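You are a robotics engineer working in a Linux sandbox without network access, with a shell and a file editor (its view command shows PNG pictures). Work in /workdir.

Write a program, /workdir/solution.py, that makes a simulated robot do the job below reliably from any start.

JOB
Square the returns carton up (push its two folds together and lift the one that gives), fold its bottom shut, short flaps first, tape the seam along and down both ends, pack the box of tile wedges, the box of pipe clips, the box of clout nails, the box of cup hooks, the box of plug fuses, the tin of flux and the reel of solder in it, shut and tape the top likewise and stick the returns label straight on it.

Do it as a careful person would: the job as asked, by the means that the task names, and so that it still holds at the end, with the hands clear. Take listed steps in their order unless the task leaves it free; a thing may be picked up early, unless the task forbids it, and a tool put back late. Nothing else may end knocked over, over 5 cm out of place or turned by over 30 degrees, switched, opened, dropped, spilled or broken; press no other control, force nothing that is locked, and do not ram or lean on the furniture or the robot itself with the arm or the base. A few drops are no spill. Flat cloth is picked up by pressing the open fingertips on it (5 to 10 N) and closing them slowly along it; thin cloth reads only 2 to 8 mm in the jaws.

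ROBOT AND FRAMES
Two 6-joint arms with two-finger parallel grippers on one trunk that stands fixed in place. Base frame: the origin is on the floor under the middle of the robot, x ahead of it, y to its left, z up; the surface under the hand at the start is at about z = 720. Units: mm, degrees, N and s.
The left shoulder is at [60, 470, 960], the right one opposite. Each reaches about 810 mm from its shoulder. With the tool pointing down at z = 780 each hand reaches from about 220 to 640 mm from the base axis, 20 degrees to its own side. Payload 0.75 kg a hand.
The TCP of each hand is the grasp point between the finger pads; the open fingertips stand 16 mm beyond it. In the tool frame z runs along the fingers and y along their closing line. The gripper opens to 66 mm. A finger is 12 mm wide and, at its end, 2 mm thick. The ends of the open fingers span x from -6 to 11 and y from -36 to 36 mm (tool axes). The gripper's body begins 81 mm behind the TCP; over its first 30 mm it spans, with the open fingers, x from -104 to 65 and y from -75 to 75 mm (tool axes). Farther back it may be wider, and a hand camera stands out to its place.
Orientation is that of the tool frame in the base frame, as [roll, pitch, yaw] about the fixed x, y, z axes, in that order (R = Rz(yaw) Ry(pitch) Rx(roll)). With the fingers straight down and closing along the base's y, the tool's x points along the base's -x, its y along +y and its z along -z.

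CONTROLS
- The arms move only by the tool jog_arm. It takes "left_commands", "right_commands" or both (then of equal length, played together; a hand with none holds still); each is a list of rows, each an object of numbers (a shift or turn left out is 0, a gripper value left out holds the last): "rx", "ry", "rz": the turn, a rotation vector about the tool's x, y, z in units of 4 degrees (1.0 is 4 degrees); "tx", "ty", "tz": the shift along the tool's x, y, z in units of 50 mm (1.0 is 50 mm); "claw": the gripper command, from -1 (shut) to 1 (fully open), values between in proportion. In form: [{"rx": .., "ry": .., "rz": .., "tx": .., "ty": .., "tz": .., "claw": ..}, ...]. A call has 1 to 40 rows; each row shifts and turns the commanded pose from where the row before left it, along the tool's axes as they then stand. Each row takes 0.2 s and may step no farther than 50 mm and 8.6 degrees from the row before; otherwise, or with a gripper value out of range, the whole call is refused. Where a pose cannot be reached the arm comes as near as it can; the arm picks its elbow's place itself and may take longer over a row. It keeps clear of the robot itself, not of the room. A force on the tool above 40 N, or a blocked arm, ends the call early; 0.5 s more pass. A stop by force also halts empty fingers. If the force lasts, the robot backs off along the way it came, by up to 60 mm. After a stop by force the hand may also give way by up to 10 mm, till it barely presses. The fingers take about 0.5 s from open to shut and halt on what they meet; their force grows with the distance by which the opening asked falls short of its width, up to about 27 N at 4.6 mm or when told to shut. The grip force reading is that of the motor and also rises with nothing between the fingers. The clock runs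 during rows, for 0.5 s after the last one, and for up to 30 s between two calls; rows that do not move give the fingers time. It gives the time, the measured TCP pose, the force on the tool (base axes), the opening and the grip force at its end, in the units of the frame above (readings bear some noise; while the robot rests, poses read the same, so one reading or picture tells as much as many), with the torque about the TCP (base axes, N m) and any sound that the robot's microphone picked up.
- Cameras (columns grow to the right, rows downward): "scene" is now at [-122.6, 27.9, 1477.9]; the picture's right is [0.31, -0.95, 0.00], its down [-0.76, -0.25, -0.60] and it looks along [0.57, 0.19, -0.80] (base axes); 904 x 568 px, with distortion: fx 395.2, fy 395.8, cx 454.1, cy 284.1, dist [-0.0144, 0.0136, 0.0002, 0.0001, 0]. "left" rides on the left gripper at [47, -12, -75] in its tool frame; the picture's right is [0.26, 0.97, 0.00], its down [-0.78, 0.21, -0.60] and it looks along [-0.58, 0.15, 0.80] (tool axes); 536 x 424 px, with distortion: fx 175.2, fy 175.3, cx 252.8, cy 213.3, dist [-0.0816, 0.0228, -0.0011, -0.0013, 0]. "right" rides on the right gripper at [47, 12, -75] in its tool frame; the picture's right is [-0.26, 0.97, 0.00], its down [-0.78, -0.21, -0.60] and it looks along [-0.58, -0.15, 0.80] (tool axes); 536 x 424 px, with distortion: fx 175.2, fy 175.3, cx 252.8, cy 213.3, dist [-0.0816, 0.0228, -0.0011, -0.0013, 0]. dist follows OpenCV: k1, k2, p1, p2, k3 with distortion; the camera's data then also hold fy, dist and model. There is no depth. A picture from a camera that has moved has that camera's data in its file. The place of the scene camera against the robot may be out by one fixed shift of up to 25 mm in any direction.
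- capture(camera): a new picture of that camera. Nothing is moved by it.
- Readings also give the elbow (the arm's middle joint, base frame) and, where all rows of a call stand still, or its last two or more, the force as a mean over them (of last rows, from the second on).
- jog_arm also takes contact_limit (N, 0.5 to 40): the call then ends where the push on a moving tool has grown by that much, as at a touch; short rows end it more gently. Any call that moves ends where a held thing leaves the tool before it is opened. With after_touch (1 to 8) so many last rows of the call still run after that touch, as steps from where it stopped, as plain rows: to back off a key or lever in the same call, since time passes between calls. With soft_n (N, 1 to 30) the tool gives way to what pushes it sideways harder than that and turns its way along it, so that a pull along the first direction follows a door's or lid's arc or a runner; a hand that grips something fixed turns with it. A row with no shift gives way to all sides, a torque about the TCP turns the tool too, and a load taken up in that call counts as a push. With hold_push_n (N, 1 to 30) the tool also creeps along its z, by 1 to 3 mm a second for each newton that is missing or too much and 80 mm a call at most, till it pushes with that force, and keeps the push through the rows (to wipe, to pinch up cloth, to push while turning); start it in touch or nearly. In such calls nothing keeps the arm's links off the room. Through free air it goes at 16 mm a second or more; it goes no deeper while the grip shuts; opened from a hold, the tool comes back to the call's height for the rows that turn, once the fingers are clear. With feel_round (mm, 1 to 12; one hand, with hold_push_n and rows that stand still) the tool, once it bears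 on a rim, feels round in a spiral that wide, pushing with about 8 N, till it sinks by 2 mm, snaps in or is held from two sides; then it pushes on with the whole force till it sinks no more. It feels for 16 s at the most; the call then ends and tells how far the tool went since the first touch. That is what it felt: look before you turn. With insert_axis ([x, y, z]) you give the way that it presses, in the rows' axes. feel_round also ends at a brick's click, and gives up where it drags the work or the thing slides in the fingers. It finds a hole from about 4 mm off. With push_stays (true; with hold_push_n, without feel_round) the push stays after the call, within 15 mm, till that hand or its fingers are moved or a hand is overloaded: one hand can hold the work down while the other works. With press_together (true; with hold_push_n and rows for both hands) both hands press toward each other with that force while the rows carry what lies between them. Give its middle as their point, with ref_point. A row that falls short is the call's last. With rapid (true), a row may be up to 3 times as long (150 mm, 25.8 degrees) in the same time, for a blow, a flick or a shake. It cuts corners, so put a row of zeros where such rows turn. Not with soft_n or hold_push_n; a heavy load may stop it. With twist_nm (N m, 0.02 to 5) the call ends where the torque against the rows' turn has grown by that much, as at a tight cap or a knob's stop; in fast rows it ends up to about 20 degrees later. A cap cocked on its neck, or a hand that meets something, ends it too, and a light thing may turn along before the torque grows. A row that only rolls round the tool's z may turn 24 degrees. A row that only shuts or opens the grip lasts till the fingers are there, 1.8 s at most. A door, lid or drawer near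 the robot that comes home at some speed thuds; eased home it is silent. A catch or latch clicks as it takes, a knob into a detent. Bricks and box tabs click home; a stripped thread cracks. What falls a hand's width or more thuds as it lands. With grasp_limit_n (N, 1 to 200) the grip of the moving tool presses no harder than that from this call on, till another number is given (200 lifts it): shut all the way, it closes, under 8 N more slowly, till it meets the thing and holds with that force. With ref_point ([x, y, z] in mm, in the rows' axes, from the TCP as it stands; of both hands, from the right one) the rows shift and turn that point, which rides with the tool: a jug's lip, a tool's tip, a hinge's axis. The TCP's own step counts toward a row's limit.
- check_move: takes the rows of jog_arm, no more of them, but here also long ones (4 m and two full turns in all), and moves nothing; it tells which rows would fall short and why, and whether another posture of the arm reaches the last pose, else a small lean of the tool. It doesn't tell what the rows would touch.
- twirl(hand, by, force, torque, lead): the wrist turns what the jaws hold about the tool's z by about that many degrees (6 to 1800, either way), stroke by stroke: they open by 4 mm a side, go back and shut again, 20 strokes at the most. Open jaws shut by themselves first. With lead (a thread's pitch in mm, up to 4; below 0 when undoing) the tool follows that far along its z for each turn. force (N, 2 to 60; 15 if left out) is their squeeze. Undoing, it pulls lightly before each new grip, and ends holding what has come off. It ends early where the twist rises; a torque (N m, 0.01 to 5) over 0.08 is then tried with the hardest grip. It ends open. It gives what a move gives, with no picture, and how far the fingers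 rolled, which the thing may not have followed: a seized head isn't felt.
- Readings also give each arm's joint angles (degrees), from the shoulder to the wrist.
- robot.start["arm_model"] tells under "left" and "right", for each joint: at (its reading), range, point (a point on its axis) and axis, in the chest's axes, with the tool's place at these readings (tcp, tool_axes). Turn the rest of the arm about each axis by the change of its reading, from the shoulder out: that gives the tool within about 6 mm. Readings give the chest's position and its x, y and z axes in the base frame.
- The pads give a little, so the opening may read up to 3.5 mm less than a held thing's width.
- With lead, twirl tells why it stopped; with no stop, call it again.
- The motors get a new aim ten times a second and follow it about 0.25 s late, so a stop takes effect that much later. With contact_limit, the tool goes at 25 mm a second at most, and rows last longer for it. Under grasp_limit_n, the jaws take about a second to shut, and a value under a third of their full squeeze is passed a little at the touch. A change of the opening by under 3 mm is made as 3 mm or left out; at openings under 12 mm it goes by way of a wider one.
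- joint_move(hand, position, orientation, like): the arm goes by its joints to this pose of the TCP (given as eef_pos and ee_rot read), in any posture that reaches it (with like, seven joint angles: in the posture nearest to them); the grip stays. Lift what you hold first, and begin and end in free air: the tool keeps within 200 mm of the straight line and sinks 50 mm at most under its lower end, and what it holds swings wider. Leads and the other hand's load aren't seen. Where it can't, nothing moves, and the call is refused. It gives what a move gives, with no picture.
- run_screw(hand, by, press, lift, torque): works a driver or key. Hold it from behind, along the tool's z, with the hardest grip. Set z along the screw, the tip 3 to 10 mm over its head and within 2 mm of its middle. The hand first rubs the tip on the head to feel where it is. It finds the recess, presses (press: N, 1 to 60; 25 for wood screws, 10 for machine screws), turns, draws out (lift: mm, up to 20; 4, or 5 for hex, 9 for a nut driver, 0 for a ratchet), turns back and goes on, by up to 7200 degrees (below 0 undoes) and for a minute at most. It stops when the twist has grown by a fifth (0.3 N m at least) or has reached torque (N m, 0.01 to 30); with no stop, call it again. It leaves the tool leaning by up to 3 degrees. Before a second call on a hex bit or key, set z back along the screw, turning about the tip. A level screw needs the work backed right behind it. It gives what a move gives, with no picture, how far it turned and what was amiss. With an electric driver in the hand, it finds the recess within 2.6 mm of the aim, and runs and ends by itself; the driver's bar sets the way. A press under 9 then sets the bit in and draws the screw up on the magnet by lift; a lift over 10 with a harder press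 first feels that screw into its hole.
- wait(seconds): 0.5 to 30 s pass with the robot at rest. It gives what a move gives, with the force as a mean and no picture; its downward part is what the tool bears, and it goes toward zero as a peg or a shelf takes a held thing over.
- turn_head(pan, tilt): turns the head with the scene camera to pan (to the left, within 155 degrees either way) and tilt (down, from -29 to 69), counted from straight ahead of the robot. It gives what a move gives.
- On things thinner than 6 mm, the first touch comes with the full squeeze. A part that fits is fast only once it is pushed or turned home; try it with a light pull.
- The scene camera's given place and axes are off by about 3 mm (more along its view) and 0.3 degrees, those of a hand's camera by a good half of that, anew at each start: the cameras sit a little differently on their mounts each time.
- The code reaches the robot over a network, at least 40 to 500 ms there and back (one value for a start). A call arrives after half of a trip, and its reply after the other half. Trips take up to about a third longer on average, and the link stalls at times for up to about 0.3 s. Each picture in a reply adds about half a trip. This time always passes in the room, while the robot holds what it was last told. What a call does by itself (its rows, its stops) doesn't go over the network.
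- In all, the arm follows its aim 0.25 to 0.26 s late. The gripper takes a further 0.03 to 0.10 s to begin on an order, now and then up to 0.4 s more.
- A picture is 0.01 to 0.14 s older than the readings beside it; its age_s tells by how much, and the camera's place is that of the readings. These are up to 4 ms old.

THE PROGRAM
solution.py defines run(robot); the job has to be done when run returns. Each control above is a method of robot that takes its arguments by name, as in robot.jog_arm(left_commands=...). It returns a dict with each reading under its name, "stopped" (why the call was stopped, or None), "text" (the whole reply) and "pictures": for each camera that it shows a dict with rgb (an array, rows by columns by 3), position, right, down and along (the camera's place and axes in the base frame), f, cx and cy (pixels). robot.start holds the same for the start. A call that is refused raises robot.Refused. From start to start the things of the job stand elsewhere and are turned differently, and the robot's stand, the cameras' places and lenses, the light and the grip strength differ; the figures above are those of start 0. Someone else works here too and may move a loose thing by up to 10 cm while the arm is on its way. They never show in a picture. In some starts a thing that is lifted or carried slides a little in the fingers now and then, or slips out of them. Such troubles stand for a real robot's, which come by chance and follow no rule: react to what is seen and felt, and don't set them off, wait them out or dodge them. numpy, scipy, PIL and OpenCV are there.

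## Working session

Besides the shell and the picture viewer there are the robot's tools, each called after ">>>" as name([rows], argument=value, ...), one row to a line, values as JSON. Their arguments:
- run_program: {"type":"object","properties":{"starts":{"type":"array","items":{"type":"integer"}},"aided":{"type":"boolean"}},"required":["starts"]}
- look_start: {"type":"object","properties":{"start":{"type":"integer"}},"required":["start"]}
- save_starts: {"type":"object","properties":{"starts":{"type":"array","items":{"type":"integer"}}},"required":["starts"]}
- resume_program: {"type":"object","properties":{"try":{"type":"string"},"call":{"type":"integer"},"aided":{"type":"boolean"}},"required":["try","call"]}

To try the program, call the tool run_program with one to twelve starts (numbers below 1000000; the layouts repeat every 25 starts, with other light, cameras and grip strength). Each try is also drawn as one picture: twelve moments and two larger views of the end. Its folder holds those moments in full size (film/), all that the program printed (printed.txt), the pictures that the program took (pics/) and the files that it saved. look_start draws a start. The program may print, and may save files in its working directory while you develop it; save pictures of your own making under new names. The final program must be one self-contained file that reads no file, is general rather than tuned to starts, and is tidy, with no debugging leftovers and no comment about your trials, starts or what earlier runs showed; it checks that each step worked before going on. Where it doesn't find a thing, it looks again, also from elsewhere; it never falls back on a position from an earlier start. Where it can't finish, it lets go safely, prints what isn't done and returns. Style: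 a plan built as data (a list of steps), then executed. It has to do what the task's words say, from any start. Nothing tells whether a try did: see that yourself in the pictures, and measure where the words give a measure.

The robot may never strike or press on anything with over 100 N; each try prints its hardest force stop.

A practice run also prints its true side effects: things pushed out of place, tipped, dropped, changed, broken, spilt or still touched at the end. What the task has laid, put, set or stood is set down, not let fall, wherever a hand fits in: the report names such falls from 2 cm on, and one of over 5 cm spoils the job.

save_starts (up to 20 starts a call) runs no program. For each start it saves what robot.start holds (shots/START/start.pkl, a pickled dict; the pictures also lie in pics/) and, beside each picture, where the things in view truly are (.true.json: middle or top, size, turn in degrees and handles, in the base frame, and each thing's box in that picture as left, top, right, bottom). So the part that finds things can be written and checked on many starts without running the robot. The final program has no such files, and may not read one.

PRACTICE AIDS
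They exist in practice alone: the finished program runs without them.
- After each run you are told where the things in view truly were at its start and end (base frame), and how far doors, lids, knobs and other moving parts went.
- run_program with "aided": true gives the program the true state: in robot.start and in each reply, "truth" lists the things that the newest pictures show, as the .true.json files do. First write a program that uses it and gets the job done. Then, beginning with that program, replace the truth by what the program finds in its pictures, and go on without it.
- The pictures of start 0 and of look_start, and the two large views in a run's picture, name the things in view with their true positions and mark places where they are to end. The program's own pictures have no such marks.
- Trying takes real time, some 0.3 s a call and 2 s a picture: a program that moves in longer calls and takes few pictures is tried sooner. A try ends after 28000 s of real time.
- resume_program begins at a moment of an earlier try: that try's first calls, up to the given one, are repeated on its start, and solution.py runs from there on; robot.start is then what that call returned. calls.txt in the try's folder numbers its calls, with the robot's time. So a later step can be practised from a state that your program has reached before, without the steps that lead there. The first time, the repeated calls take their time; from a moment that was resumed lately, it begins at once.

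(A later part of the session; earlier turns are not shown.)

>>> run_program(starts=[150,151,152,153,154,155,156,157,158,159,161,174], aided=true)

```text
start 150: the program ran to its end; ended at 1336 s after 430 calls; force stops 0; side effects: none; picture: runs/106_start150/film.png
truly, at the start (base frame, mm): returns carton middle [318.0, -11.0, 722.0], turned -79.0 degrees; box of tile wedges middle [567.0, 162.0, 738.0], turned 11.0 degrees; returns carton inside top [274.0, -20.0, 808.0], turned -79.0 degrees; box of pipe clips middle [280.0, 210.0, 737.0], turned 10.0 degrees; box of clout nails middle [457.0, 198.0, 736.0], turned 13.0 degrees; box of cup hooks middle [284.0, 342.0, 734.0], turned -62.0 degrees; box of plug fuses middle [534.0, -17.0, 731.0], turned -28.0 degrees; tin of flux middle [488.0, 361.0, 737.0], turned 29.0 degrees; reel of solder middle [594.0, 268.0, 734.0], turned -48.0 degrees; returns label middle [708.0, -230.0, 795.0], turned -99.0 degrees; returns carton back wall middle [351.0, -178.0, 732.0], turned to 178.0 degrees (shut 90.0, open 0.0); returns carton left wall middle [311.0, 23.0, 729.0], turned to 2.0 degrees (shut 90.0, open 0.0); returns carton back top flap middle [443.0, -159.0, 732.0], turned to 0.0 degrees (shut 90.0, open 0.0); returns carton front top flap middle [410.0, 7.0, 722.0], turned to 0.0 degrees (shut 90.0, open 0.0); returns carton left top flap middle [399.0, 41.0, 729.0], turned to 0.0 degrees (shut 90.0, open 0.0); returns carton back bottom flap middle [259.0, -196.0, 732.0], turned to 0.0 degrees (shut 90.0, open 0.0)
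truly, at the end (base frame, mm): returns carton middle [448.0, 73.0, 772.0], turned -18.0 degrees; reel of solder middle [435.0, 24.0, 767.0], turned -47.0 degrees; returns label middle [421.0, -54.0, 825.0], turned -107.0 degrees; red tape gun middle [454.0, -399.0, 749.0], turned 18.0 degrees
truly, parts that move: returns carton back wall turns from 90 (shut) to 0 (open) degrees: 178 at the start, 45 to 178 on the way, 92.3 at the end; returns carton left wall turns from 90 (shut) to 0 (open) degrees: 2 at the start, 2 to 135 on the way, 87.7 at the end; returns carton back top flap turns from 90 (shut) to 0 (open) degrees: 0 at the start, -1.5 to 90.3 on the way, 90 at the end; returns carton front top flap turns from 90 (shut) to 0 (open) degrees: 0 at the start, -0.3 to 90.3 on the way, 90.2 at the end; returns carton left top flap turns from 90 (shut) to 0 (open) degrees: 0 at the start, 0 to 147 on the way, 89.9 at the end; returns carton back bottom flap turns from 90 (shut) to 0 (open) degrees: 0 at the start, -2.6 to 90.3 on the way, 90 at the end; returns carton left bottom flap turns from 90 (shut) to 0 (open) degrees: 0 at the start, 0 to 146.2 on the way, 89.7 at the end; returns carton front bottom flap turns from 90 (shut) to 0 (open) degrees: 0 at the start, -1.5 to 90.3 on the way, 90 at the end
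done

start 151: the program ran to its end; ended at 1427 s after 439 calls; force stops 0; side effects: none; picture: runs/106_start151/film.png
truly, at the start (base frame, mm): returns carton middle [350.0, -133.0, 722.0], turned -90.0 degrees; box of tile wedges middle [618.0, 193.0, 738.0], turned 79.0 degrees; returns carton inside top [305.0, -133.0, 808.0], turned -90.0 degrees; box of pipe clips middle [267.0, 169.0, 737.0], turned 97.0 degrees; box of clout nails middle [582.0, -34.0, 736.0], turned 42.0 degrees; box of cup hooks middle [373.0, 196.0, 734.0], turned 40.0 degrees; box of plug fuses middle [477.0, 251.0, 731.0], turned -128.0 degrees; tin of flux middle [318.0, 57.0, 737.0], turned 131.0 degrees; reel of solder middle [390.0, 280.0, 734.0], turned -3.0 degrees; returns label middle [676.0, -369.0, 795.0], turned -117.0 degrees; returns carton left wall middle [349.0, -98.0, 729.0], turned to 2.0 degrees (shut 90.0, open 0.0); returns carton left bottom flap middle [260.0, -98.0, 729.0], turned to 0.0 degrees (shut 90.0, open 0.0); returns carton front bottom flap middle [256.0, -133.0, 722.0], turned to 0.0 degrees (shut 90.0, open 0.0); returns carton left top flap middle [439.0, -97.0, 729.0], turned to 0.0 degrees (shut 90.0, open 0.0); returns carton front top flap middle [443.0, -132.0, 722.0], turned to 0.0 degrees (shut 90.0, open 0.0); returns carton back wall middle [351.0, -303.0, 732.0], turned to 178.0 degrees (shut 90.0, open 0.0)
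truly, at the end (base frame, mm): returns carton middle [452.0, 20.0, 772.0], turned -28.0 degrees; reel of solder middle [436.0, -28.0, 771.0], turned 2.0 degrees; returns label middle [399.0, -100.0, 825.0], turned -118.0 degrees; red tape gun middle [414.0, -494.0, 749.0], turned 26.0 degrees; returns carton back wall middle [377.0, -137.0, 772.0], turned to 92.3 degrees (shut 90.0, open 0.0); returns carton back top flap middle [397.0, -99.0, 823.0], turned to 90.0 degrees (shut 90.0, open 0.0)
truly, parts that move: returns carton left wall turns from 90 (shut) to 0 (open) degrees: 2 at the start, 2 to 135 on the way, 87.7 at the end; returns carton left bottom flap turns from 90 (shut) to 0 (open) degrees: 0 at the start, 0 to 145.8 on the way, 89.9 at the end; returns carton front bottom flap turns from 90 (shut) to 0 (open) degrees: 0 at the start, -1.5 to 90.3 on the way, 90 at the end; returns carton left top flap turns from 90 (shut) to 0 (open) degrees: 0 at the start, 0 to 145 on the way, 89.9 at the end; returns carton front top flap turns from 90 (shut) to 0 (open) degrees: 0 at the start, 0 to 90.3 on the way, 90.2 at the end; returns carton back wall turns from 90 (shut) to 0 (open) degrees: 178 at the start, 45 to 178 on the way, 92.3 at the end; returns carton back bottom flap turns from 90 (shut) to 0 (open) degrees: 0 at the start, -3.7 to 90.3 on the way, 90 at the end; returns carton back top flap turns from 90 (shut) to 0 (open) degrees: 0 at the start, -1.1 to 90.3 on the way, 90 at the end
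clear the working room: the grip has missed the box of pipe clips
done

start 152: the program ran to its end; ended at 1439 s after 547 calls; force stops 0; side effects: none; picture: runs/106_start152/film.png
truly, at the start (base frame, mm): returns carton middle [398.0, 5.0, 722.0], turned -114.0 degrees; box of tile wedges middle [542.0, 326.0, 738.0], turned 3.0 degrees; returns carton inside top [357.0, 23.0, 808.0], turned -114.0 degrees; box of pipe clips middle [308.0, 270.0, 737.0], turned 152.0 degrees; box of clout nails middle [574.0, 236.0, 736.0], turned -168.0 degrees; box of cup hooks middle [286.0, 371.0, 734.0], turned -157.0 degrees; box of plug fuses middle [406.0, 217.0, 731.0], turned -111.0 degrees; tin of flux middle [550.0, 415.0, 737.0], turned -80.0 degrees; reel of solder middle [417.0, 332.0, 734.0], turned 102.0 degrees; returns label middle [713.0, -268.0, 795.0], turned -61.0 degrees; returns carton back bottom flap middle [244.0, -113.0, 732.0], turned to 0.0 degrees (shut 90.0, open 0.0); returns carton back wall middle [330.0, -150.0, 732.0], turned to 178.0 degrees (shut 90.0, open 0.0); returns carton front bottom flap middle [312.0, 43.0, 722.0], turned to 0.0 degrees (shut 90.0, open 0.0); returns carton left bottom flap middle [329.0, 73.0, 729.0], turned to 0.0 degrees (shut 90.0, open 0.0); returns carton left wall middle [412.0, 38.0, 729.0], turned to 2.0 degrees (shut 90.0, open 0.0); returns carton back top flap middle [416.0, -188.0, 732.0], turned to 0.0 degrees (shut 90.0, open 0.0)
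truly, at the end (base frame, mm): returns carton middle [403.0, 14.0, 856.0], turned 163.0 degrees; box of tile wedges middle [542.0, 326.0, 738.0], turned 3.0 degrees; returns carton inside top [378.0, -69.0, 901.0], turned 163.0 degrees; box of pipe clips middle [308.0, 270.0, 737.0], turned 152.0 degrees; box of clout nails middle [574.0, 236.0, 736.0], turned -168.0 degrees; box of cup hooks middle [286.0, 371.0, 734.0], turned -157.0 degrees; box of plug fuses middle [458.0, 411.0, 731.0], turned -9.0 degrees; tin of flux middle [550.0, 415.0, 737.0], turned -80.0 degrees; reel of solder middle [417.0, 332.0, 734.0], turned 102.0 degrees; returns label middle [713.0, -268.0, 795.0], turned -61.0 degrees; returns carton back bottom flap middle [357.0, -117.0, 933.0], turned to 53.4 degrees (shut 90.0, open 0.0); returns carton back wall middle [347.0, -150.0, 856.0], turned to 92.1 degrees (shut 90.0, open 0.0); returns carton left bottom flap middle [451.0, -90.0, 903.0], turned to 90.8 degrees (shut 90.0, open 0.0); returns carton back top flap middle [347.0, -150.0, 763.0], turned to 0.9 degrees (shut 90.0, open 0.0)
truly, parts that move: returns carton back bottom flap turns from 90 (shut) to 0 (open) degrees: 0 at the start, -6.8 to 90.3 on the way, 53.4 at the end; returns carton back wall turns from 90 (shut) to 0 (open) degrees: 178 at the start, 45 to 178 on the way, 92.1 at the end; returns carton front bottom flap turns from 90 (shut) to 0 (open) degrees: 0 at the start, -1.5 to 90.3 on the way, 53.4 at the end; returns carton left bottom flap turns from 90 (shut) to 0 (open) degrees: 0 at the start, 0 to 149.5 on the way, 90.8 at the end; returns carton left wall turns from 90 (shut) to 0 (open) degrees: 2 at the start, 2 to 135 on the way, 87.9 at the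 end; returns carton back top flap turns from 90 (shut) to 0 (open) degrees: 0 at the start, 0 to 2.1 on the way, 0.9 at the end; returns carton left top flap turns from 90 (shut) to 0 (open) degrees: 0 at the start, 0 to 0.8 on the way, 0.8 at the end; returns carton front top flap turns from 90 (shut) to 0 (open) degrees: 0 at the start, 0 to 0.7 on the way, 0.7 at the end
find the things: the tin of flux is nowhere to be seen
find the things: the tin of flux is nowhere to be seen
clear the working room: the grip has missed the box of plug fuses
lay the flat carton where it can open: the flat carton does not lie where it can be opened
tape the bottom: stopped in row 36 (right hand): the held thing left the tool; the commanded pose is now the measured one
tape the bottom: the tape gun is nowhere to be seen
tape the bottom: the tape gun is nowhere to be seen
tape the bottom: the tape gun is nowhere to be seen
tape the bottom: the tape gun is nowhere to be seen
tape the bottom: the tape gun is nowhere to be seen
tape the bottom: the tape gun is nowhere to be seen
tape the bottom: the tape gun is nowhere to be seen
tape the bottom: the tape gun is nowhere to be seen
FAILED at 6

start 153: the program ran to its end; ended at 1327 s after 451 calls; force stops 0; side effects: none; picture: runs/106_start153/film.png
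truly, at the start (base frame, mm): returns carton middle [363.0, -120.0, 722.0], turned -68.0 degrees; box of tile wedges middle [449.0, 103.0, 738.0], turned -177.0 degrees; returns carton inside top [321.0, -137.0, 808.0], turned -68.0 degrees; box of pipe clips middle [293.0, 109.0, 737.0], turned -24.0 degrees; box of clout nails middle [421.0, 309.0, 736.0], turned 18.0 degrees; box of cup hooks middle [321.0, 268.0, 734.0], turned -118.0 degrees; box of plug fuses middle [561.0, 236.0, 731.0], turned -153.0 degrees; tin of flux middle [541.0, -3.0, 737.0], turned -17.0 degrees; reel of solder middle [554.0, 100.0, 734.0], turned -3.0 degrees; returns label middle [717.0, -377.0, 795.0], turned -93.0 degrees; returns carton back wall middle [426.0, -278.0, 732.0], turned to 178.0 degrees (shut 90.0, open 0.0); returns carton left wall middle [350.0, -88.0, 729.0], turned to 2.0 degrees (shut 90.0, open 0.0); returns carton back bottom flap middle [339.0, -313.0, 732.0], turned to 0.0 degrees (shut 90.0, open 0.0); returns carton front bottom flap middle [276.0, -155.0, 722.0], turned to 0.0 degrees (shut 90.0, open 0.0); returns carton left bottom flap middle [266.0, -121.0, 729.0], turned to 0.0 degrees (shut 90.0, open 0.0); returns carton back top flap middle [513.0, -243.0, 732.0], turned to 0.0 degrees (shut 90.0, open 0.0)
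truly, at the end (base frame, mm): returns carton middle [452.0, 21.0, 772.0], turned -27.0 degrees; reel of solder middle [440.0, -25.0, 767.0], turned 1.0 degrees; returns label middle [397.0, -94.0, 825.0], turned -116.0 degrees; red tape gun middle [470.0, -478.0, 749.0], turned 20.0 degrees; returns carton back wall middle [377.0, -135.0, 772.0], turned to 91.5 degrees (shut 90.0, open 0.0); returns carton back top flap middle [397.0, -97.0, 823.0], turned to 90.0 degrees (shut 90.0, open 0.0)
truly, parts that move: returns carton back wall turns from 90 (shut) to 0 (open) degrees: 178 at the start, 46.4 to 178 on the way, 91.5 at the end; returns carton left wall turns from 90 (shut) to 0 (open) degrees: 2 at the start, 2 to 133.6 on the way, 88.5 at the end; returns carton back bottom flap turns from 90 (shut) to 0 (open) degrees: 0 at the start, -2.6 to 90.3 on the way, 90 at the end; returns carton front bottom flap turns from 90 (shut) to 0 (open) degrees: 0 at the start, -1.5 to 90.3 on the way, 90 at the end; returns carton left bottom flap turns from 90 (shut) to 0 (open) degrees: 0 at the start, 0 to 141.1 on the way, 89.7 at the end; returns carton back top flap turns from 90 (shut) to 0 (open) degrees: 0 at the start, -1.1 to 90.3 on the way, 90 at the end; returns carton left top flap turns from 90 (shut) to 0 (open) degrees: 0 at the start, 0 to 139.8 on the way, 90 at the end; returns carton front top flap turns from 90 (shut) to 0 (open) degrees: 0 at the start, 0 to 90.3 on the way, 90.2 at the end
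done

start 154: the program ran to its end; ended at 1371 s after 469 calls; force stops 0; side effects: none; picture: runs/106_start154/film.png
truly, at the start (base frame, mm): box of tile wedges middle [434.0, 237.0, 738.0], turned 15.0 degrees; returns carton inside top [372.0, 20.0, 808.0], turned -87.0 degrees; box of pipe clips middle [242.0, 204.0, 737.0], turned -85.0 degrees; box of clout nails middle [574.0, 207.0, 736.0], turned -58.0 degrees; box of cup hooks middle [289.0, 371.0, 734.0], turned -17.0 degrees; box of plug fuses middle [609.0, 60.0, 731.0], turned 175.0 degrees; tin of flux middle [596.0, 372.0, 737.0], turned -129.0 degrees; reel of solder middle [403.0, 365.0, 734.0], turned 169.0 degrees; returns label middle [677.0, -321.0, 795.0], turned -55.0 degrees; returns carton back bottom flap middle [332.0, -152.0, 732.0], turned to 0.0 degrees (shut 90.0, open 0.0); returns carton back wall middle [426.0, -147.0, 732.0], turned to 178.0 degrees (shut 90.0, open 0.0); returns carton front bottom flap middle [323.0, 18.0, 722.0], turned to 0.0 degrees (shut 90.0, open 0.0); returns carton left bottom flap middle [325.0, 53.0, 729.0], turned to 0.0 degrees (shut 90.0, open 0.0); returns carton left wall middle [415.0, 58.0, 729.0], turned to 2.0 degrees (shut 90.0, open 0.0); returns carton back top flap middle [520.0, -142.0, 732.0], turned to 0.0 degrees (shut 90.0, open 0.0); returns carton front top flap middle [511.0, 28.0, 722.0], turned to 0.0 degrees (shut 90.0, open 0.0)
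truly, at the end (base frame, mm): returns carton middle [459.0, 19.0, 772.0], turned -28.0 degrees; reel of solder middle [443.0, -24.0, 767.0], turned 146.0 degrees; returns label middle [406.0, -99.0, 825.0], turned -116.0 degrees; red tape gun middle [420.0, -358.0, 749.0], turned 28.0 degrees; returns carton back wall middle [384.0, -137.0, 772.0], turned to 92.2 degrees (shut 90.0, open 0.0); returns carton back top flap middle [404.0, -99.0, 823.0], turned to 90.1 degrees (shut 90.0, open 0.0)
truly, parts that move: returns carton back bottom flap turns from 90 (shut) to 0 (open) degrees: 0 at the start, -6.4 to 90.3 on the way, 90 at the end; returns carton back wall turns from 90 (shut) to 0 (open) degrees: 178 at the start, 45 to 178 on the way, 92.2 at the end; returns carton front bottom flap turns from 90 (shut) to 0 (open) degrees: 0 at the start, -1.5 to 90.3 on the way, 90 at the end; returns carton left bottom flap turns from 90 (shut) to 0 (open) degrees: 0 at the start, 0 to 146.5 on the way, 89.7 at the end; returns carton left wall turns from 90 (shut) to 0 (open) degrees: 2 at the start, 2 to 135 on the way, 87.8 at the end; returns carton back top flap turns from 90 (shut) to 0 (open) degrees: 0 at the start, 0 to 90.3 on the way, 90.1 at the end; returns carton front top flap turns from 90 (shut) to 0 (open) degrees: 0 at the start, 0 to 90.3 on the way, 90.2 at the end; returns carton left top flap turns from 90 (shut) to 0 (open) degrees: 0 at the start, 0 to 143.3 on the way, 90 at the end
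done

start 155: the program ran to its end; ended at 1064 s after 406 calls; force stops 0; side effects: none; picture: runs/106_start155/film.png
truly, at the start (base frame, mm): returns carton middle [400.0, -37.0, 722.0], turned -97.0 degrees; box of tile wedges middle [615.0, 43.0, 738.0], turned -129.0 degrees; returns carton inside top [356.0, -32.0, 808.0], turned -97.0 degrees; box of pipe clips middle [320.0, 167.0, 737.0], turned -139.0 degrees; box of clout nails middle [586.0, 309.0, 736.0], turned 122.0 degrees; box of cup hooks middle [317.0, 308.0, 734.0], turned -72.0 degrees; box of plug fuses middle [472.0, 145.0, 731.0], turned 38.0 degrees; tin of flux middle [469.0, 293.0, 737.0], turned 11.0 degrees; reel of solder middle [569.0, 188.0, 734.0], turned 49.0 degrees; returns label middle [695.0, -368.0, 795.0], turned -98.0 degrees; returns carton back wall middle [379.0, -206.0, 732.0], turned to 178.0 degrees (shut 90.0, open 0.0); returns carton back top flap middle [472.0, -218.0, 732.0], turned to 0.0 degrees (shut 90.0, open 0.0); returns carton left wall middle [404.0, -3.0, 729.0], turned to 2.0 degrees (shut 90.0, open 0.0); returns carton back bottom flap middle [286.0, -194.0, 732.0], turned to 0.0 degrees (shut 90.0, open 0.0); returns carton front top flap middle [493.0, -49.0, 722.0], turned to 0.0 degrees (shut 90.0, open 0.0); returns carton front bottom flap middle [307.0, -26.0, 722.0], turned to 0.0 degrees (shut 90.0, open 0.0)
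truly, at the end (base frame, mm): returns carton middle [385.0, 65.0, 772.0], turned -22.0 degrees; box of tile wedges middle [538.0, 121.0, 738.0], turned -129.0 degrees; returns carton inside top [352.0, -15.0, 728.0], turned -22.0 degrees; box of pipe clips middle [403.0, 245.0, 737.0], turned 117.0 degrees; box of clout nails middle [586.0, 309.0, 736.0], turned 122.0 degrees; box of cup hooks middle [317.0, 308.0, 734.0], turned -72.0 degrees; box of plug fuses middle [475.0, 172.0, 731.0], turned -36.0 degrees; tin of flux middle [469.0, 293.0, 737.0], turned 11.0 degrees; reel of solder middle [569.0, 188.0, 734.0], turned 49.0 degrees; returns label middle [695.0, -368.0, 795.0], turned -98.0 degrees; red tape gun middle [472.0, -486.0, 749.0], turned 9.0 degrees; returns carton back top flap middle [326.0, -98.0, 866.0], turned to -0.1 degrees (shut 90.0, open 0.0)
truly, parts that move: returns carton back wall turns from 90 (shut) to 0 (open) degrees: 178 at the start, 45 to 178 on the way, 92.2 at the end; returns carton back top flap turns from 90 (shut) to 0 (open) degrees: 0 at the start, -0.4 to 1.8 on the way, -0.1 at the end; returns carton left wall turns from 90 (shut) to 0 (open) degrees: 2 at the start, 2 to 135 on the way, 87.8 at the end; returns carton back bottom flap turns from 90 (shut) to 0 (open) degrees: 0 at the start, -4.8 to 90.3 on the way, 90 at the end; returns carton front top flap turns from 90 (shut) to 0 (open) degrees: 0 at the start, -0.4 to 1.2 on the way, 0.6 at the end; returns carton front bottom flap turns from 90 (shut) to 0 (open) degrees: 0 at the start, -1.5 to 90.3 on the way, 90.2 at the end; returns carton left bottom flap turns from 90 (shut) to 0 (open) degrees: 0 at the start, 0 to 147.3 on the way, 90 at the end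; returns carton left top flap turns from 90 (shut) to 0 (open) degrees: 0 at the start, 0 to 0 on the way, 0 at the end
clear the working room: the grip has missed the box of plug fuses
pack the box of tile wedges: the box of tile wedges is nowhere to be seen
pack the box of tile wedges: the box of tile wedges is nowhere to be seen
pack the box of tile wedges: the box of tile wedges is nowhere to be seen
pack the box of tile wedges: the box of tile wedges is not where it was
pack the box of tile wedges: the box of tile wedges is nowhere to be seen
pack the box of tile wedges: the box of tile wedges is nowhere to be seen
pack the box of tile wedges: the box of tile wedges is nowhere to be seen
pack the box of tile wedges: the box of tile wedges is nowhere to be seen
FAILED at 8

start 156: the program ran to its end; ended at 1344 s after 427 calls; force stops 0; side effects: none; picture: runs/106_start156/film.png
truly, at the start (base frame, mm): returns carton middle [345.0, -14.0, 722.0], turned -77.0 degrees; box of tile wedges middle [584.0, 88.0, 738.0], turned -154.0 degrees; returns carton inside top [302.0, -23.0, 808.0], turned -77.0 degrees; box of pipe clips middle [259.0, 320.0, 737.0], turned 113.0 degrees; box of clout nails middle [599.0, 366.0, 736.0], turned -23.0 degrees; box of cup hooks middle [328.0, 235.0, 734.0], turned 177.0 degrees; box of plug fuses middle [609.0, 182.0, 731.0], turned -41.0 degrees; tin of flux middle [491.0, 168.0, 737.0], turned -167.0 degrees; reel of solder middle [365.0, 347.0, 734.0], turned -87.0 degrees; returns label middle [640.0, -264.0, 795.0], turned -83.0 degrees; returns carton left wall middle [337.0, 21.0, 729.0], turned to 2.0 degrees (shut 90.0, open 0.0); returns carton back wall middle [383.0, -179.0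, 732.0], turned to 178.0 degrees (shut 90.0, open 0.0); returns carton front bottom flap middle [254.0, -34.0, 722.0], turned to 0.0 degrees (shut 90.0, open 0.0); returns carton left bottom flap middle [250.0, 1.0, 729.0], turned to 0.0 degrees (shut 90.0, open 0.0); returns carton back bottom flap middle [291.0, -200.0, 732.0], turned to 0.0 degrees (shut 90.0, open 0.0); returns carton front top flap middle [437.0, 7.0, 722.0], turned to 0.0 degrees (shut 90.0, open 0.0)
truly, at the end (base frame, mm): returns carton middle [446.0, 15.0, 772.0], turned -28.0 degrees; reel of solder middle [432.0, -29.0, 767.0], turned -86.0 degrees; returns label middle [388.0, -96.0, 825.0], turned -117.0 degrees; red tape gun middle [428.0, -428.0, 749.0], turned 9.0 degrees; returns carton back wall middle [370.0, -141.0, 772.0], turned to 91.7 degrees (shut 90.0, open 0.0); returns carton back top flap middle [390.0, -103.0, 823.0], turned to 90.0 degrees (shut 90.0, open 0.0)
truly, parts that move: returns carton left wall turns from 90 (shut) to 0 (open) degrees: 2 at the start, 2 to 135 on the way, 88.3 at the end; returns carton back wall turns from 90 (shut) to 0 (open) degrees: 178 at the start, 45 to 178 on the way, 91.7 at the end; returns carton front bottom flap turns from 90 (shut) to 0 (open) degrees: 0 at the start, -1.5 to 90.3 on the way, 90 at the end; returns carton left bottom flap turns from 90 (shut) to 0 (open) degrees: 0 at the start, 0 to 145.9 on the way, 89.7 at the end; returns carton back bottom flap turns from 90 (shut) to 0 (open) degrees: 0 at the start, -5.3 to 90.3 on the way, 90 at the end; returns carton front top flap turns from 90 (shut) to 0 (open) degrees: 0 at the start, -0.1 to 90.3 on the way, 90.2 at the end; returns carton left top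 flap turns from 90 (shut) to 0 (open) degrees: 0 at the start, 0 to 140.4 on the way, 90 at the end; returns carton back top flap turns from 90 (shut) to 0 (open) degrees: 0 at the start, -0.8 to 90.3 on the way, 90 at the end
done

start 157: the program ran to its end; ended at 1311 s after 430 calls; force stops 0; side effects: none; picture: runs/106_start157/film.png
truly, at the start (base frame, mm): returns carton middle [390.0, -75.0, 722.0], turned -90.0 degrees; box of tile wedges middle [391.0, 173.0, 738.0], turned -16.0 degrees; returns carton inside top [345.0, -75.0, 808.0], turned -90.0 degrees; box of pipe clips middle [247.0, 144.0, 737.0], turned -10.0 degrees; box of clout nails middle [556.0, 247.0, 736.0], turned 45.0 degrees; box of cup hooks middle [244.0, 295.0, 734.0], turned -54.0 degrees; box of plug fuses middle [572.0, -89.0, 731.0], turned -177.0 degrees; tin of flux middle [621.0, 72.0, 737.0], turned -66.0 degrees; reel of solder middle [452.0, 312.0, 734.0], turned -78.0 degrees; returns label middle [615.0, -395.0, 795.0], turned -90.0 degrees; returns carton left bottom flap middle [300.0, -40.0, 729.0], turned to 0.0 degrees (shut 90.0, open 0.0); returns carton front bottom flap middle [296.0, -75.0, 722.0], turned to 0.0 degrees (shut 90.0, open 0.0); returns carton left wall middle [390.0, -40.0, 729.0], turned to 2.0 degrees (shut 90.0, open 0.0); returns carton back bottom flap middle [296.0, -245.0, 732.0], turned to 0.0 degrees (shut 90.0, open 0.0); returns carton back wall middle [390.0, -245.0, 732.0], turned to 178.0 degrees (shut 90.0, open 0.0); returns carton left top flap middle [480.0, -40.0, 729.0], turned to 0.0 degrees (shut 90.0, open 0.0)
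truly, at the end (base frame, mm): returns carton middle [456.0, 15.0, 772.0], turned -26.0 degrees; reel of solder middle [439.0, -31.0, 767.0], turned -84.0 degrees; returns label middle [401.0, -102.0, 825.0], turned -115.0 degrees; red tape gun middle [429.0, -523.0, 749.0], turned 6.0 degrees; returns carton back wall middle [379.0, -140.0, 772.0], turned to 89.8 degrees (shut 90.0, open 0.0); returns carton back top flap middle [398.0, -101.0, 823.0], turned to 90.1 degrees (shut 90.0, open 0.0)
truly, parts that move: returns carton left bottom flap turns from 90 (shut) to 0 (open) degrees: 0 at the start, 0 to 146.5 on the way, 89.7 at the end; returns carton front bottom flap turns from 90 (shut) to 0 (open) degrees: 0 at the start, -1.4 to 90.3 on the way, 90 at the end; returns carton left wall turns from 90 (shut) to 0 (open) degrees: 2 at the start, 2 to 135 on the way, 90.2 at the end; returns carton back bottom flap turns from 90 (shut) to 0 (open) degrees: 0 at the start, -2.6 to 90.3 on the way, 90 at the end; returns carton back wall turns from 90 (shut) to 0 (open) degrees: 178 at the start, 45 to 178 on the way, 89.8 at the end; returns carton left top flap turns from 90 (shut) to 0 (open) degrees: 0 at the start, 0 to 135.1 on the way, 90 at the end; returns carton back top flap turns from 90 (shut) to 0 (open) degrees: 0 at the start, -0.5 to 90.3 on the way, 90.1 at the end; returns carton front top flap turns from 90 (shut) to 0 (open) degrees: 0 at the start, -0.1 to 90.3 on the way, 90.2 at the end
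done

start 158: the program ran to its end; ended at 1353 s after 441 calls; force stops 0; side effects: none; picture: runs/106_start158/film.png
truly, at the start (base frame, mm): returns carton middle [372.0, -98.0, 722.0], turned -91.0 degrees; box of tile wedges middle [443.0, 284.0, 738.0], turned -164.0 degrees; returns carton inside top [328.0, -97.0, 808.0], turned -91.0 degrees; box of pipe clips middle [435.0, 168.0, 737.0], turned -147.0 degrees; box of clout nails middle [336.0, 195.0, 736.0], turned -84.0 degrees; box of cup hooks middle [266.0, 287.0, 734.0], turned 89.0 degrees; box of plug fuses middle [567.0, -187.0, 731.0], turned 175.0 degrees; tin of flux middle [539.0, 73.0, 737.0], turned 153.0 degrees; reel of solder middle [558.0, -84.0, 734.0], turned -64.0 degrees; returns label middle [670.0, -415.0, 795.0], turned -82.0 degrees; returns carton left wall middle [373.0, -62.0, 729.0], turned to 2.0 degrees (shut 90.0, open 0.0); returns carton front top flap middle [466.0, -99.0, 722.0], turned to 0.0 degrees (shut 90.0, open 0.0); returns carton back wall middle [370.0, -267.0, 732.0], turned to 178.0 degrees (shut 90.0, open 0.0); returns carton left top flap middle [463.0, -64.0, 729.0], turned to 0.0 degrees (shut 90.0, open 0.0); returns carton front bottom flap middle [278.0, -96.0, 722.0], turned to 0.0 degrees (shut 90.0, open 0.0); returns carton back top flap middle [463.0, -269.0, 732.0], turned to 0.0 degrees (shut 90.0, open 0.0)
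truly, at the end (base frame, mm): returns carton middle [448.0, 21.0, 772.0], turned -28.0 degrees; tin of flux middle [390.0, -97.0, 774.0], turned 172.0 degrees; returns label middle [393.0, -99.0, 825.0], turned -118.0 degrees; red tape gun middle [395.0, -514.0, 749.0], turned -8.0 degrees; returns carton back wall middle [372.0, -135.0, 772.0], turned to 92.3 degrees (shut 90.0, open 0.0); returns carton back top flap middle [392.0, -97.0, 823.0], turned to 90.1 degrees (shut 90.0, open 0.0)
truly, parts that move: returns carton left wall turns from 90 (shut) to 0 (open) degrees: 2 at the start, 2 to 135 on the way, 87.7 at the end; returns carton front top flap turns from 90 (shut) to 0 (open) degrees: 0 at the start, 0 to 90.3 on the way, 90.2 at the end; returns carton back wall turns from 90 (shut) to 0 (open) degrees: 178 at the start, 45 to 178 on the way, 92.3 at the end; returns carton left top flap turns from 90 (shut) to 0 (open) degrees: 0 at the start, 0 to 148.3 on the way, 90.7 at the end; returns carton front bottom flap turns from 90 (shut) to 0 (open) degrees: 0 at the start, -1.5 to 90.3 on the way, 90 at the end; returns carton back top flap turns from 90 (shut) to 0 (open) degrees: 0 at the start, -1.6 to 90.3 on the way, 90.1 at the end; returns carton back bottom flap turns from 90 (shut) to 0 (open) degrees: 0 at the start, -3.3 to 90.3 on the way, 90 at the end; returns carton left bottom flap turns from 90 (shut) to 0 (open) degrees: 0 at the start, 0 to 145.9 on the way, 89.7 at the end
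pack the box of cup hooks: stopped in row 6 (left hand): the held thing left the tool; the commanded pose is now the measured one
done

start 159: the program ran to its end; ended at 1281 s after 411 calls; force stops 0; side effects: none; picture: runs/106_start159/film.png
truly, at the start (base frame, mm): returns carton middle [361.0, -6.0, 722.0], turned -98.0 degrees; box of tile wedges middle [408.0, 237.0, 738.0], turned -137.0 degrees; returns carton inside top [317.0, 0.0, 808.0], turned -98.0 degrees; box of pipe clips middle [299.0, 252.0, 737.0], turned -57.0 degrees; box of clout nails middle [656.0, 333.0, 736.0], turned -6.0 degrees; box of cup hooks middle [319.0, 357.0, 734.0], turned -81.0 degrees; box of plug fuses middle [549.0, 282.0, 731.0], turned 19.0 degrees; tin of flux middle [631.0, 163.0, 737.0], turned -97.0 degrees; reel of solder middle [519.0, 387.0, 734.0], turned 105.0 degrees; returns label middle [714.0, -248.0, 795.0], turned -80.0 degrees; returns carton back wall middle [338.0, -174.0, 732.0], turned to 178.0 degrees (shut 90.0, open 0.0); returns carton left wall middle [366.0, 29.0, 729.0], turned to 2.0 degrees (shut 90.0, open 0.0); returns carton front bottom flap middle [268.0, 7.0, 722.0], turned to 0.0 degrees (shut 90.0, open 0.0); returns carton left bottom flap middle [277.0, 41.0, 729.0], turned to 0.0 degrees (shut 90.0, open 0.0); returns carton back bottom flap middle [245.0, -161.0, 732.0], turned to 0.0 degrees (shut 90.0, open 0.0); returns carton front top flap middle [454.0, -19.0, 722.0], turned to 0.0 degrees (shut 90.0, open 0.0)
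truly, at the end (base frame, mm): returns carton middle [449.0, 19.0, 772.0], turned -28.0 degrees; reel of solder middle [427.0, -28.0, 767.0], turned 89.0 degrees; returns label middle [390.0, -93.0, 825.0], turned -118.0 degrees; red tape gun middle [464.0, -423.0, 749.0], turned 1.0 degrees; returns carton back wall middle [372.0, -137.0, 772.0], turned to 92.3 degrees (shut 90.0, open 0.0); returns carton back top flap middle [393.0, -99.0, 823.0], turned to 90.1 degrees (shut 90.0, open 0.0)
truly, parts that move: returns carton back wall turns from 90 (shut) to 0 (open) degrees: 178 at the start, 45 to 178 on the way, 92.3 at the end; returns carton left wall turns from 90 (shut) to 0 (open) degrees: 2 at the start, 2 to 135 on the way, 87.7 at the end; returns carton front bottom flap turns from 90 (shut) to 0 (open) degrees: 0 at the start, -1.5 to 90.3 on the way, 90 at the end; returns carton left bottom flap turns from 90 (shut) to 0 (open) degrees: 0 at the start, 0 to 147.2 on the way, 89.7 at the end; returns carton back bottom flap turns from 90 (shut) to 0 (open) degrees: 0 at the start, -6.4 to 90.3 on the way, 90 at the end; returns carton front top flap turns from 90 (shut) to 0 (open) degrees: 0 at the start, 0 to 90.3 on the way, 90.2 at the end; returns carton back top flap turns from 90 (shut) to 0 (open) degrees: 0 at the start, -1.2 to 90.3 on the way, 90.1 at the end; returns carton left top flap turns from 90 (shut) to 0 (open) degrees: 0 at the start, 0 to 146.8 on the way, 90 at the end
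pack the box of tile wedges: the grip has missed the box of tile wedges
done

start 161: the program ran to its end; ended at 739 s after 222 calls; force stops 0; side effects: none; picture: runs/106_start161/film.png
truly, at the start (base frame, mm): returns carton middle [390.0, 25.0, 722.0], turned -90.0 degrees; box of tile wedges middle [380.0, 254.0, 738.0], turned 63.0 degrees; returns carton inside top [345.0, 25.0, 808.0], turned -90.0 degrees; box of pipe clips middle [248.0, 321.0, 737.0], turned -22.0 degrees; box of clout nails middle [630.0, 210.0, 736.0], turned -164.0 degrees; box of cup hooks middle [412.0, 352.0, 734.0], turned 86.0 degrees; box of plug fuses middle [451.0, 235.0, 731.0], turned -90.0 degrees; tin of flux middle [520.0, 316.0, 737.0], turned 109.0 degrees; reel of solder middle [331.0, 413.0, 734.0], turned -147.0 degrees; returns label middle [615.0, -295.0, 795.0], turned -90.0 degrees; returns carton left wall middle [390.0, 60.0, 729.0], turned to 2.0 degrees (shut 90.0, open 0.0); returns carton front bottom flap middle [296.0, 25.0, 722.0], turned to 0.0 degrees (shut 90.0, open 0.0); returns carton left bottom flap middle [300.0, 60.0, 729.0], turned to 0.0 degrees (shut 90.0, open 0.0); returns carton back wall middle [390.0, -145.0, 732.0], turned to 178.0 degrees (shut 90.0, open 0.0); returns carton back bottom flap middle [296.0, -145.0, 732.0], turned to 0.0 degrees (shut 90.0, open 0.0); returns carton front top flap middle [484.0, 25.0, 722.0], turned to 0.0 degrees (shut 90.0, open 0.0)
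truly, at the end (base frame, mm): returns carton middle [370.0, 60.0, 772.0], turned -20.0 degrees; box of tile wedges middle [385.0, -83.0, 745.0], turned 157.0 degrees; returns carton inside top [341.0, -22.0, 728.0], turned -20.0 degrees; box of pipe clips middle [248.0, 321.0, 737.0], turned -22.0 degrees; box of clout nails middle [630.0, 210.0, 736.0], turned -164.0 degrees; box of cup hooks middle [412.0, 352.0, 734.0], turned 86.0 degrees; box of plug fuses middle [451.0, 235.0, 731.0], turned -90.0 degrees; tin of flux middle [520.0, 316.0, 737.0], turned 109.0 degrees; reel of solder middle [331.0, 413.0, 734.0], turned -147.0 degrees; returns label middle [615.0, -295.0, 795.0], turned -90.0 degrees; red tape gun middle [434.0, -422.0, 749.0], turned 5.0 degrees; returns carton back top flap middle [317.0, -106.0, 866.0], turned to -0.4 degrees (shut 90.0, open 0.0)
truly, parts that move: returns carton left wall turns from 90 (shut) to 0 (open) degrees: 2 at the start, 2 to 135 on the way, 87.7 at the end; returns carton front bottom flap turns from 90 (shut) to 0 (open) degrees: 0 at the start, -1.5 to 90.4 on the way, 90.2 at the end; returns carton left bottom flap turns from 90 (shut) to 0 (open) degrees: 0 at the start, 0 to 142.8 on the way, 89.9 at the end; returns carton back wall turns from 90 (shut) to 0 (open) degrees: 178 at the start, 45 to 178 on the way, 92.3 at the end; returns carton back bottom flap turns from 90 (shut) to 0 (open) degrees: 0 at the start, -2.6 to 90.4 on the way, 90 at the end; returns carton front top flap turns from 90 (shut) to 0 (open) degrees: 0 at the start, -0.2 to 1 on the way, 1 at the end; returns carton left top flap turns from 90 (shut) to 0 (open) degrees: 0 at the start, 0 to 0 on the way, 0 at the end; returns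 carton back top flap turns from 90 (shut) to 0 (open) degrees: 0 at the start, -0.7 to 1.8 on the way, -0.4 at the end
pack the box of pipe clips: no hand can bring the box of pipe clips into the carton
pack the box of pipe clips: no hand can bring the box of pipe clips into the carton
pack the box of pipe clips: no hand can bring the box of pipe clips into the carton
pack the box of pipe clips: no hand can bring the box of pipe clips into the carton
pack the box of pipe clips: no hand can bring the box of pipe clips into the carton
pack the box of pipe clips: no hand can bring the box of pipe clips into the carton
pack the box of pipe clips: no hand can bring the box of pipe clips into the carton
pack the box of pipe clips: no hand can bring the box of pipe clips into the carton
FAILED at 9

start 174: the program ran to its end; ended at 746 s after 307 calls; force stops 0; side effects: none; picture: runs/106_start174/film.png
truly, at the start (base frame, mm): returns carton middle [370.0, -33.0, 722.0], turned -103.0 degrees; box of tile wedges middle [571.0, 1.0, 738.0], turned 155.0 degrees; returns carton inside top [327.0, -23.0, 808.0], turned -103.0 degrees; box of pipe clips middle [235.0, 214.0, 737.0], turned -99.0 degrees; box of clout nails middle [431.0, 156.0, 736.0], turned 48.0 degrees; box of cup hooks middle [240.0, 308.0, 734.0], turned -21.0 degrees; box of plug fuses middle [569.0, 111.0, 731.0], turned -104.0 degrees; tin of flux middle [587.0, 187.0, 737.0], turned 177.0 degrees; reel of solder middle [549.0, 264.0, 734.0], turned 111.0 degrees; returns label middle [548.0, -317.0, 795.0], turned -58.0 degrees; returns carton back wall middle [334.0, -199.0, 732.0], turned to 178.0 degrees (shut 90.0, open 0.0); returns carton back bottom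 flap middle [242.0, -178.0, 732.0], turned to 0.0 degrees (shut 90.0, open 0.0); returns carton left wall middle [378.0, 1.0, 729.0], turned to 2.0 degrees (shut 90.0, open 0.0); returns carton front bottom flap middle [279.0, -13.0, 722.0], turned to 0.0 degrees (shut 90.0, open 0.0); returns carton back top flap middle [425.0, -219.0, 732.0], turned to 0.0 degrees (shut 90.0, open 0.0); returns carton left bottom flap middle [290.0, 21.0, 729.0], turned to 0.0 degrees (shut 90.0, open 0.0)
truly, at the end (base frame, mm): returns carton middle [370.0, -33.0, 722.0], turned -103.0 degrees; box of tile wedges middle [383.0, 278.0, 738.0], turned 149.0 degrees; returns carton inside top [327.0, -23.0, 808.0], turned -103.0 degrees; box of pipe clips middle [230.0, 212.0, 737.0], turned -97.0 degrees; box of clout nails middle [459.0, 311.0, 736.0], turned -23.0 degrees; box of cup hooks middle [240.0, 308.0, 734.0], turned -21.0 degrees; box of plug fuses middle [569.0, 111.0, 731.0], turned -104.0 degrees; tin of flux middle [587.0, 187.0, 737.0], turned 177.0 degrees; reel of solder middle [549.0, 264.0, 734.0], turned 111.0 degrees; returns label middle [548.0, -317.0, 795.0], turned -58.0 degrees; red tape gun middle [350.0, -501.0, 749.0], turned 2.0 degrees; returns carton right wall middle [326.0, -233.0, 725.0], turned to 2.0 degrees (shut 90.0, open 0.0); returns carton back wall middle [334.0, -199.0, 732.0], turned to 178.0 degrees (shut 90.0, open 0.0); returns carton back top flap middle [425.0, -219.0, 732.0], turned to 0.0 degrees (shut 90.0, open 0.0); returns carton right bottom flap middle [238.0, -214.0, 725.0], turned to -0.0 degrees (shut 90.0, open 0.0); label feeder middle [570.0, -303.0, 757.0], turned -58.0 degrees
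truly, parts that move: returns carton back wall turns from 90 (shut) to 0 (open) degrees: 178 at the start, 178 to 178 on the way, 178 at the end; returns carton back bottom flap turns from 90 (shut) to 0 (open) degrees: 0 at the start, 0 to 0 on the way, 0 at the end; returns carton left wall turns from 90 (shut) to 0 (open) degrees: 2 at the start, 2 to 2 on the way, 2 at the end; returns carton front bottom flap turns from 90 (shut) to 0 (open) degrees: 0 at the start, 0 to 0 on the way, 0 at the end; returns carton back top flap turns from 90 (shut) to 0 (open) degrees: 0 at the start, 0 to 0 on the way, 0 at the end; returns carton left bottom flap turns from 90 (shut) to 0 (open) degrees: 0 at the start, 0 to 0 on the way, 0 at the end; returns carton left top flap turns from 90 (shut) to 0 (open) degrees: 0 at the start, 0 to 0 on the way, 0 at the end; returns carton front top flap turns from 90 (shut) to 0 (open) degrees: 0 at the start, 0 to 0 on the way, 0 at the end
clear the working room: the grip has missed the box of pipe clips
clear the working room: the grip has missed the box of pipe clips
clear the working room: the box of pipe clips is nowhere to be seen
clear the working room: the box of pipe clips is nowhere to be seen
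clear the working room: the grip has missed the box of pipe clips
clear the working room: the box of pipe clips is nowhere to be seen
clear the working room: the box of pipe clips is nowhere to be seen
clear the working room: the box of pipe clips is nowhere to be seen
clear the working room: the box of pipe clips is nowhere to be seen
clear the working room: the box of pipe clips is nowhere to be seen
FAILED at 1
```

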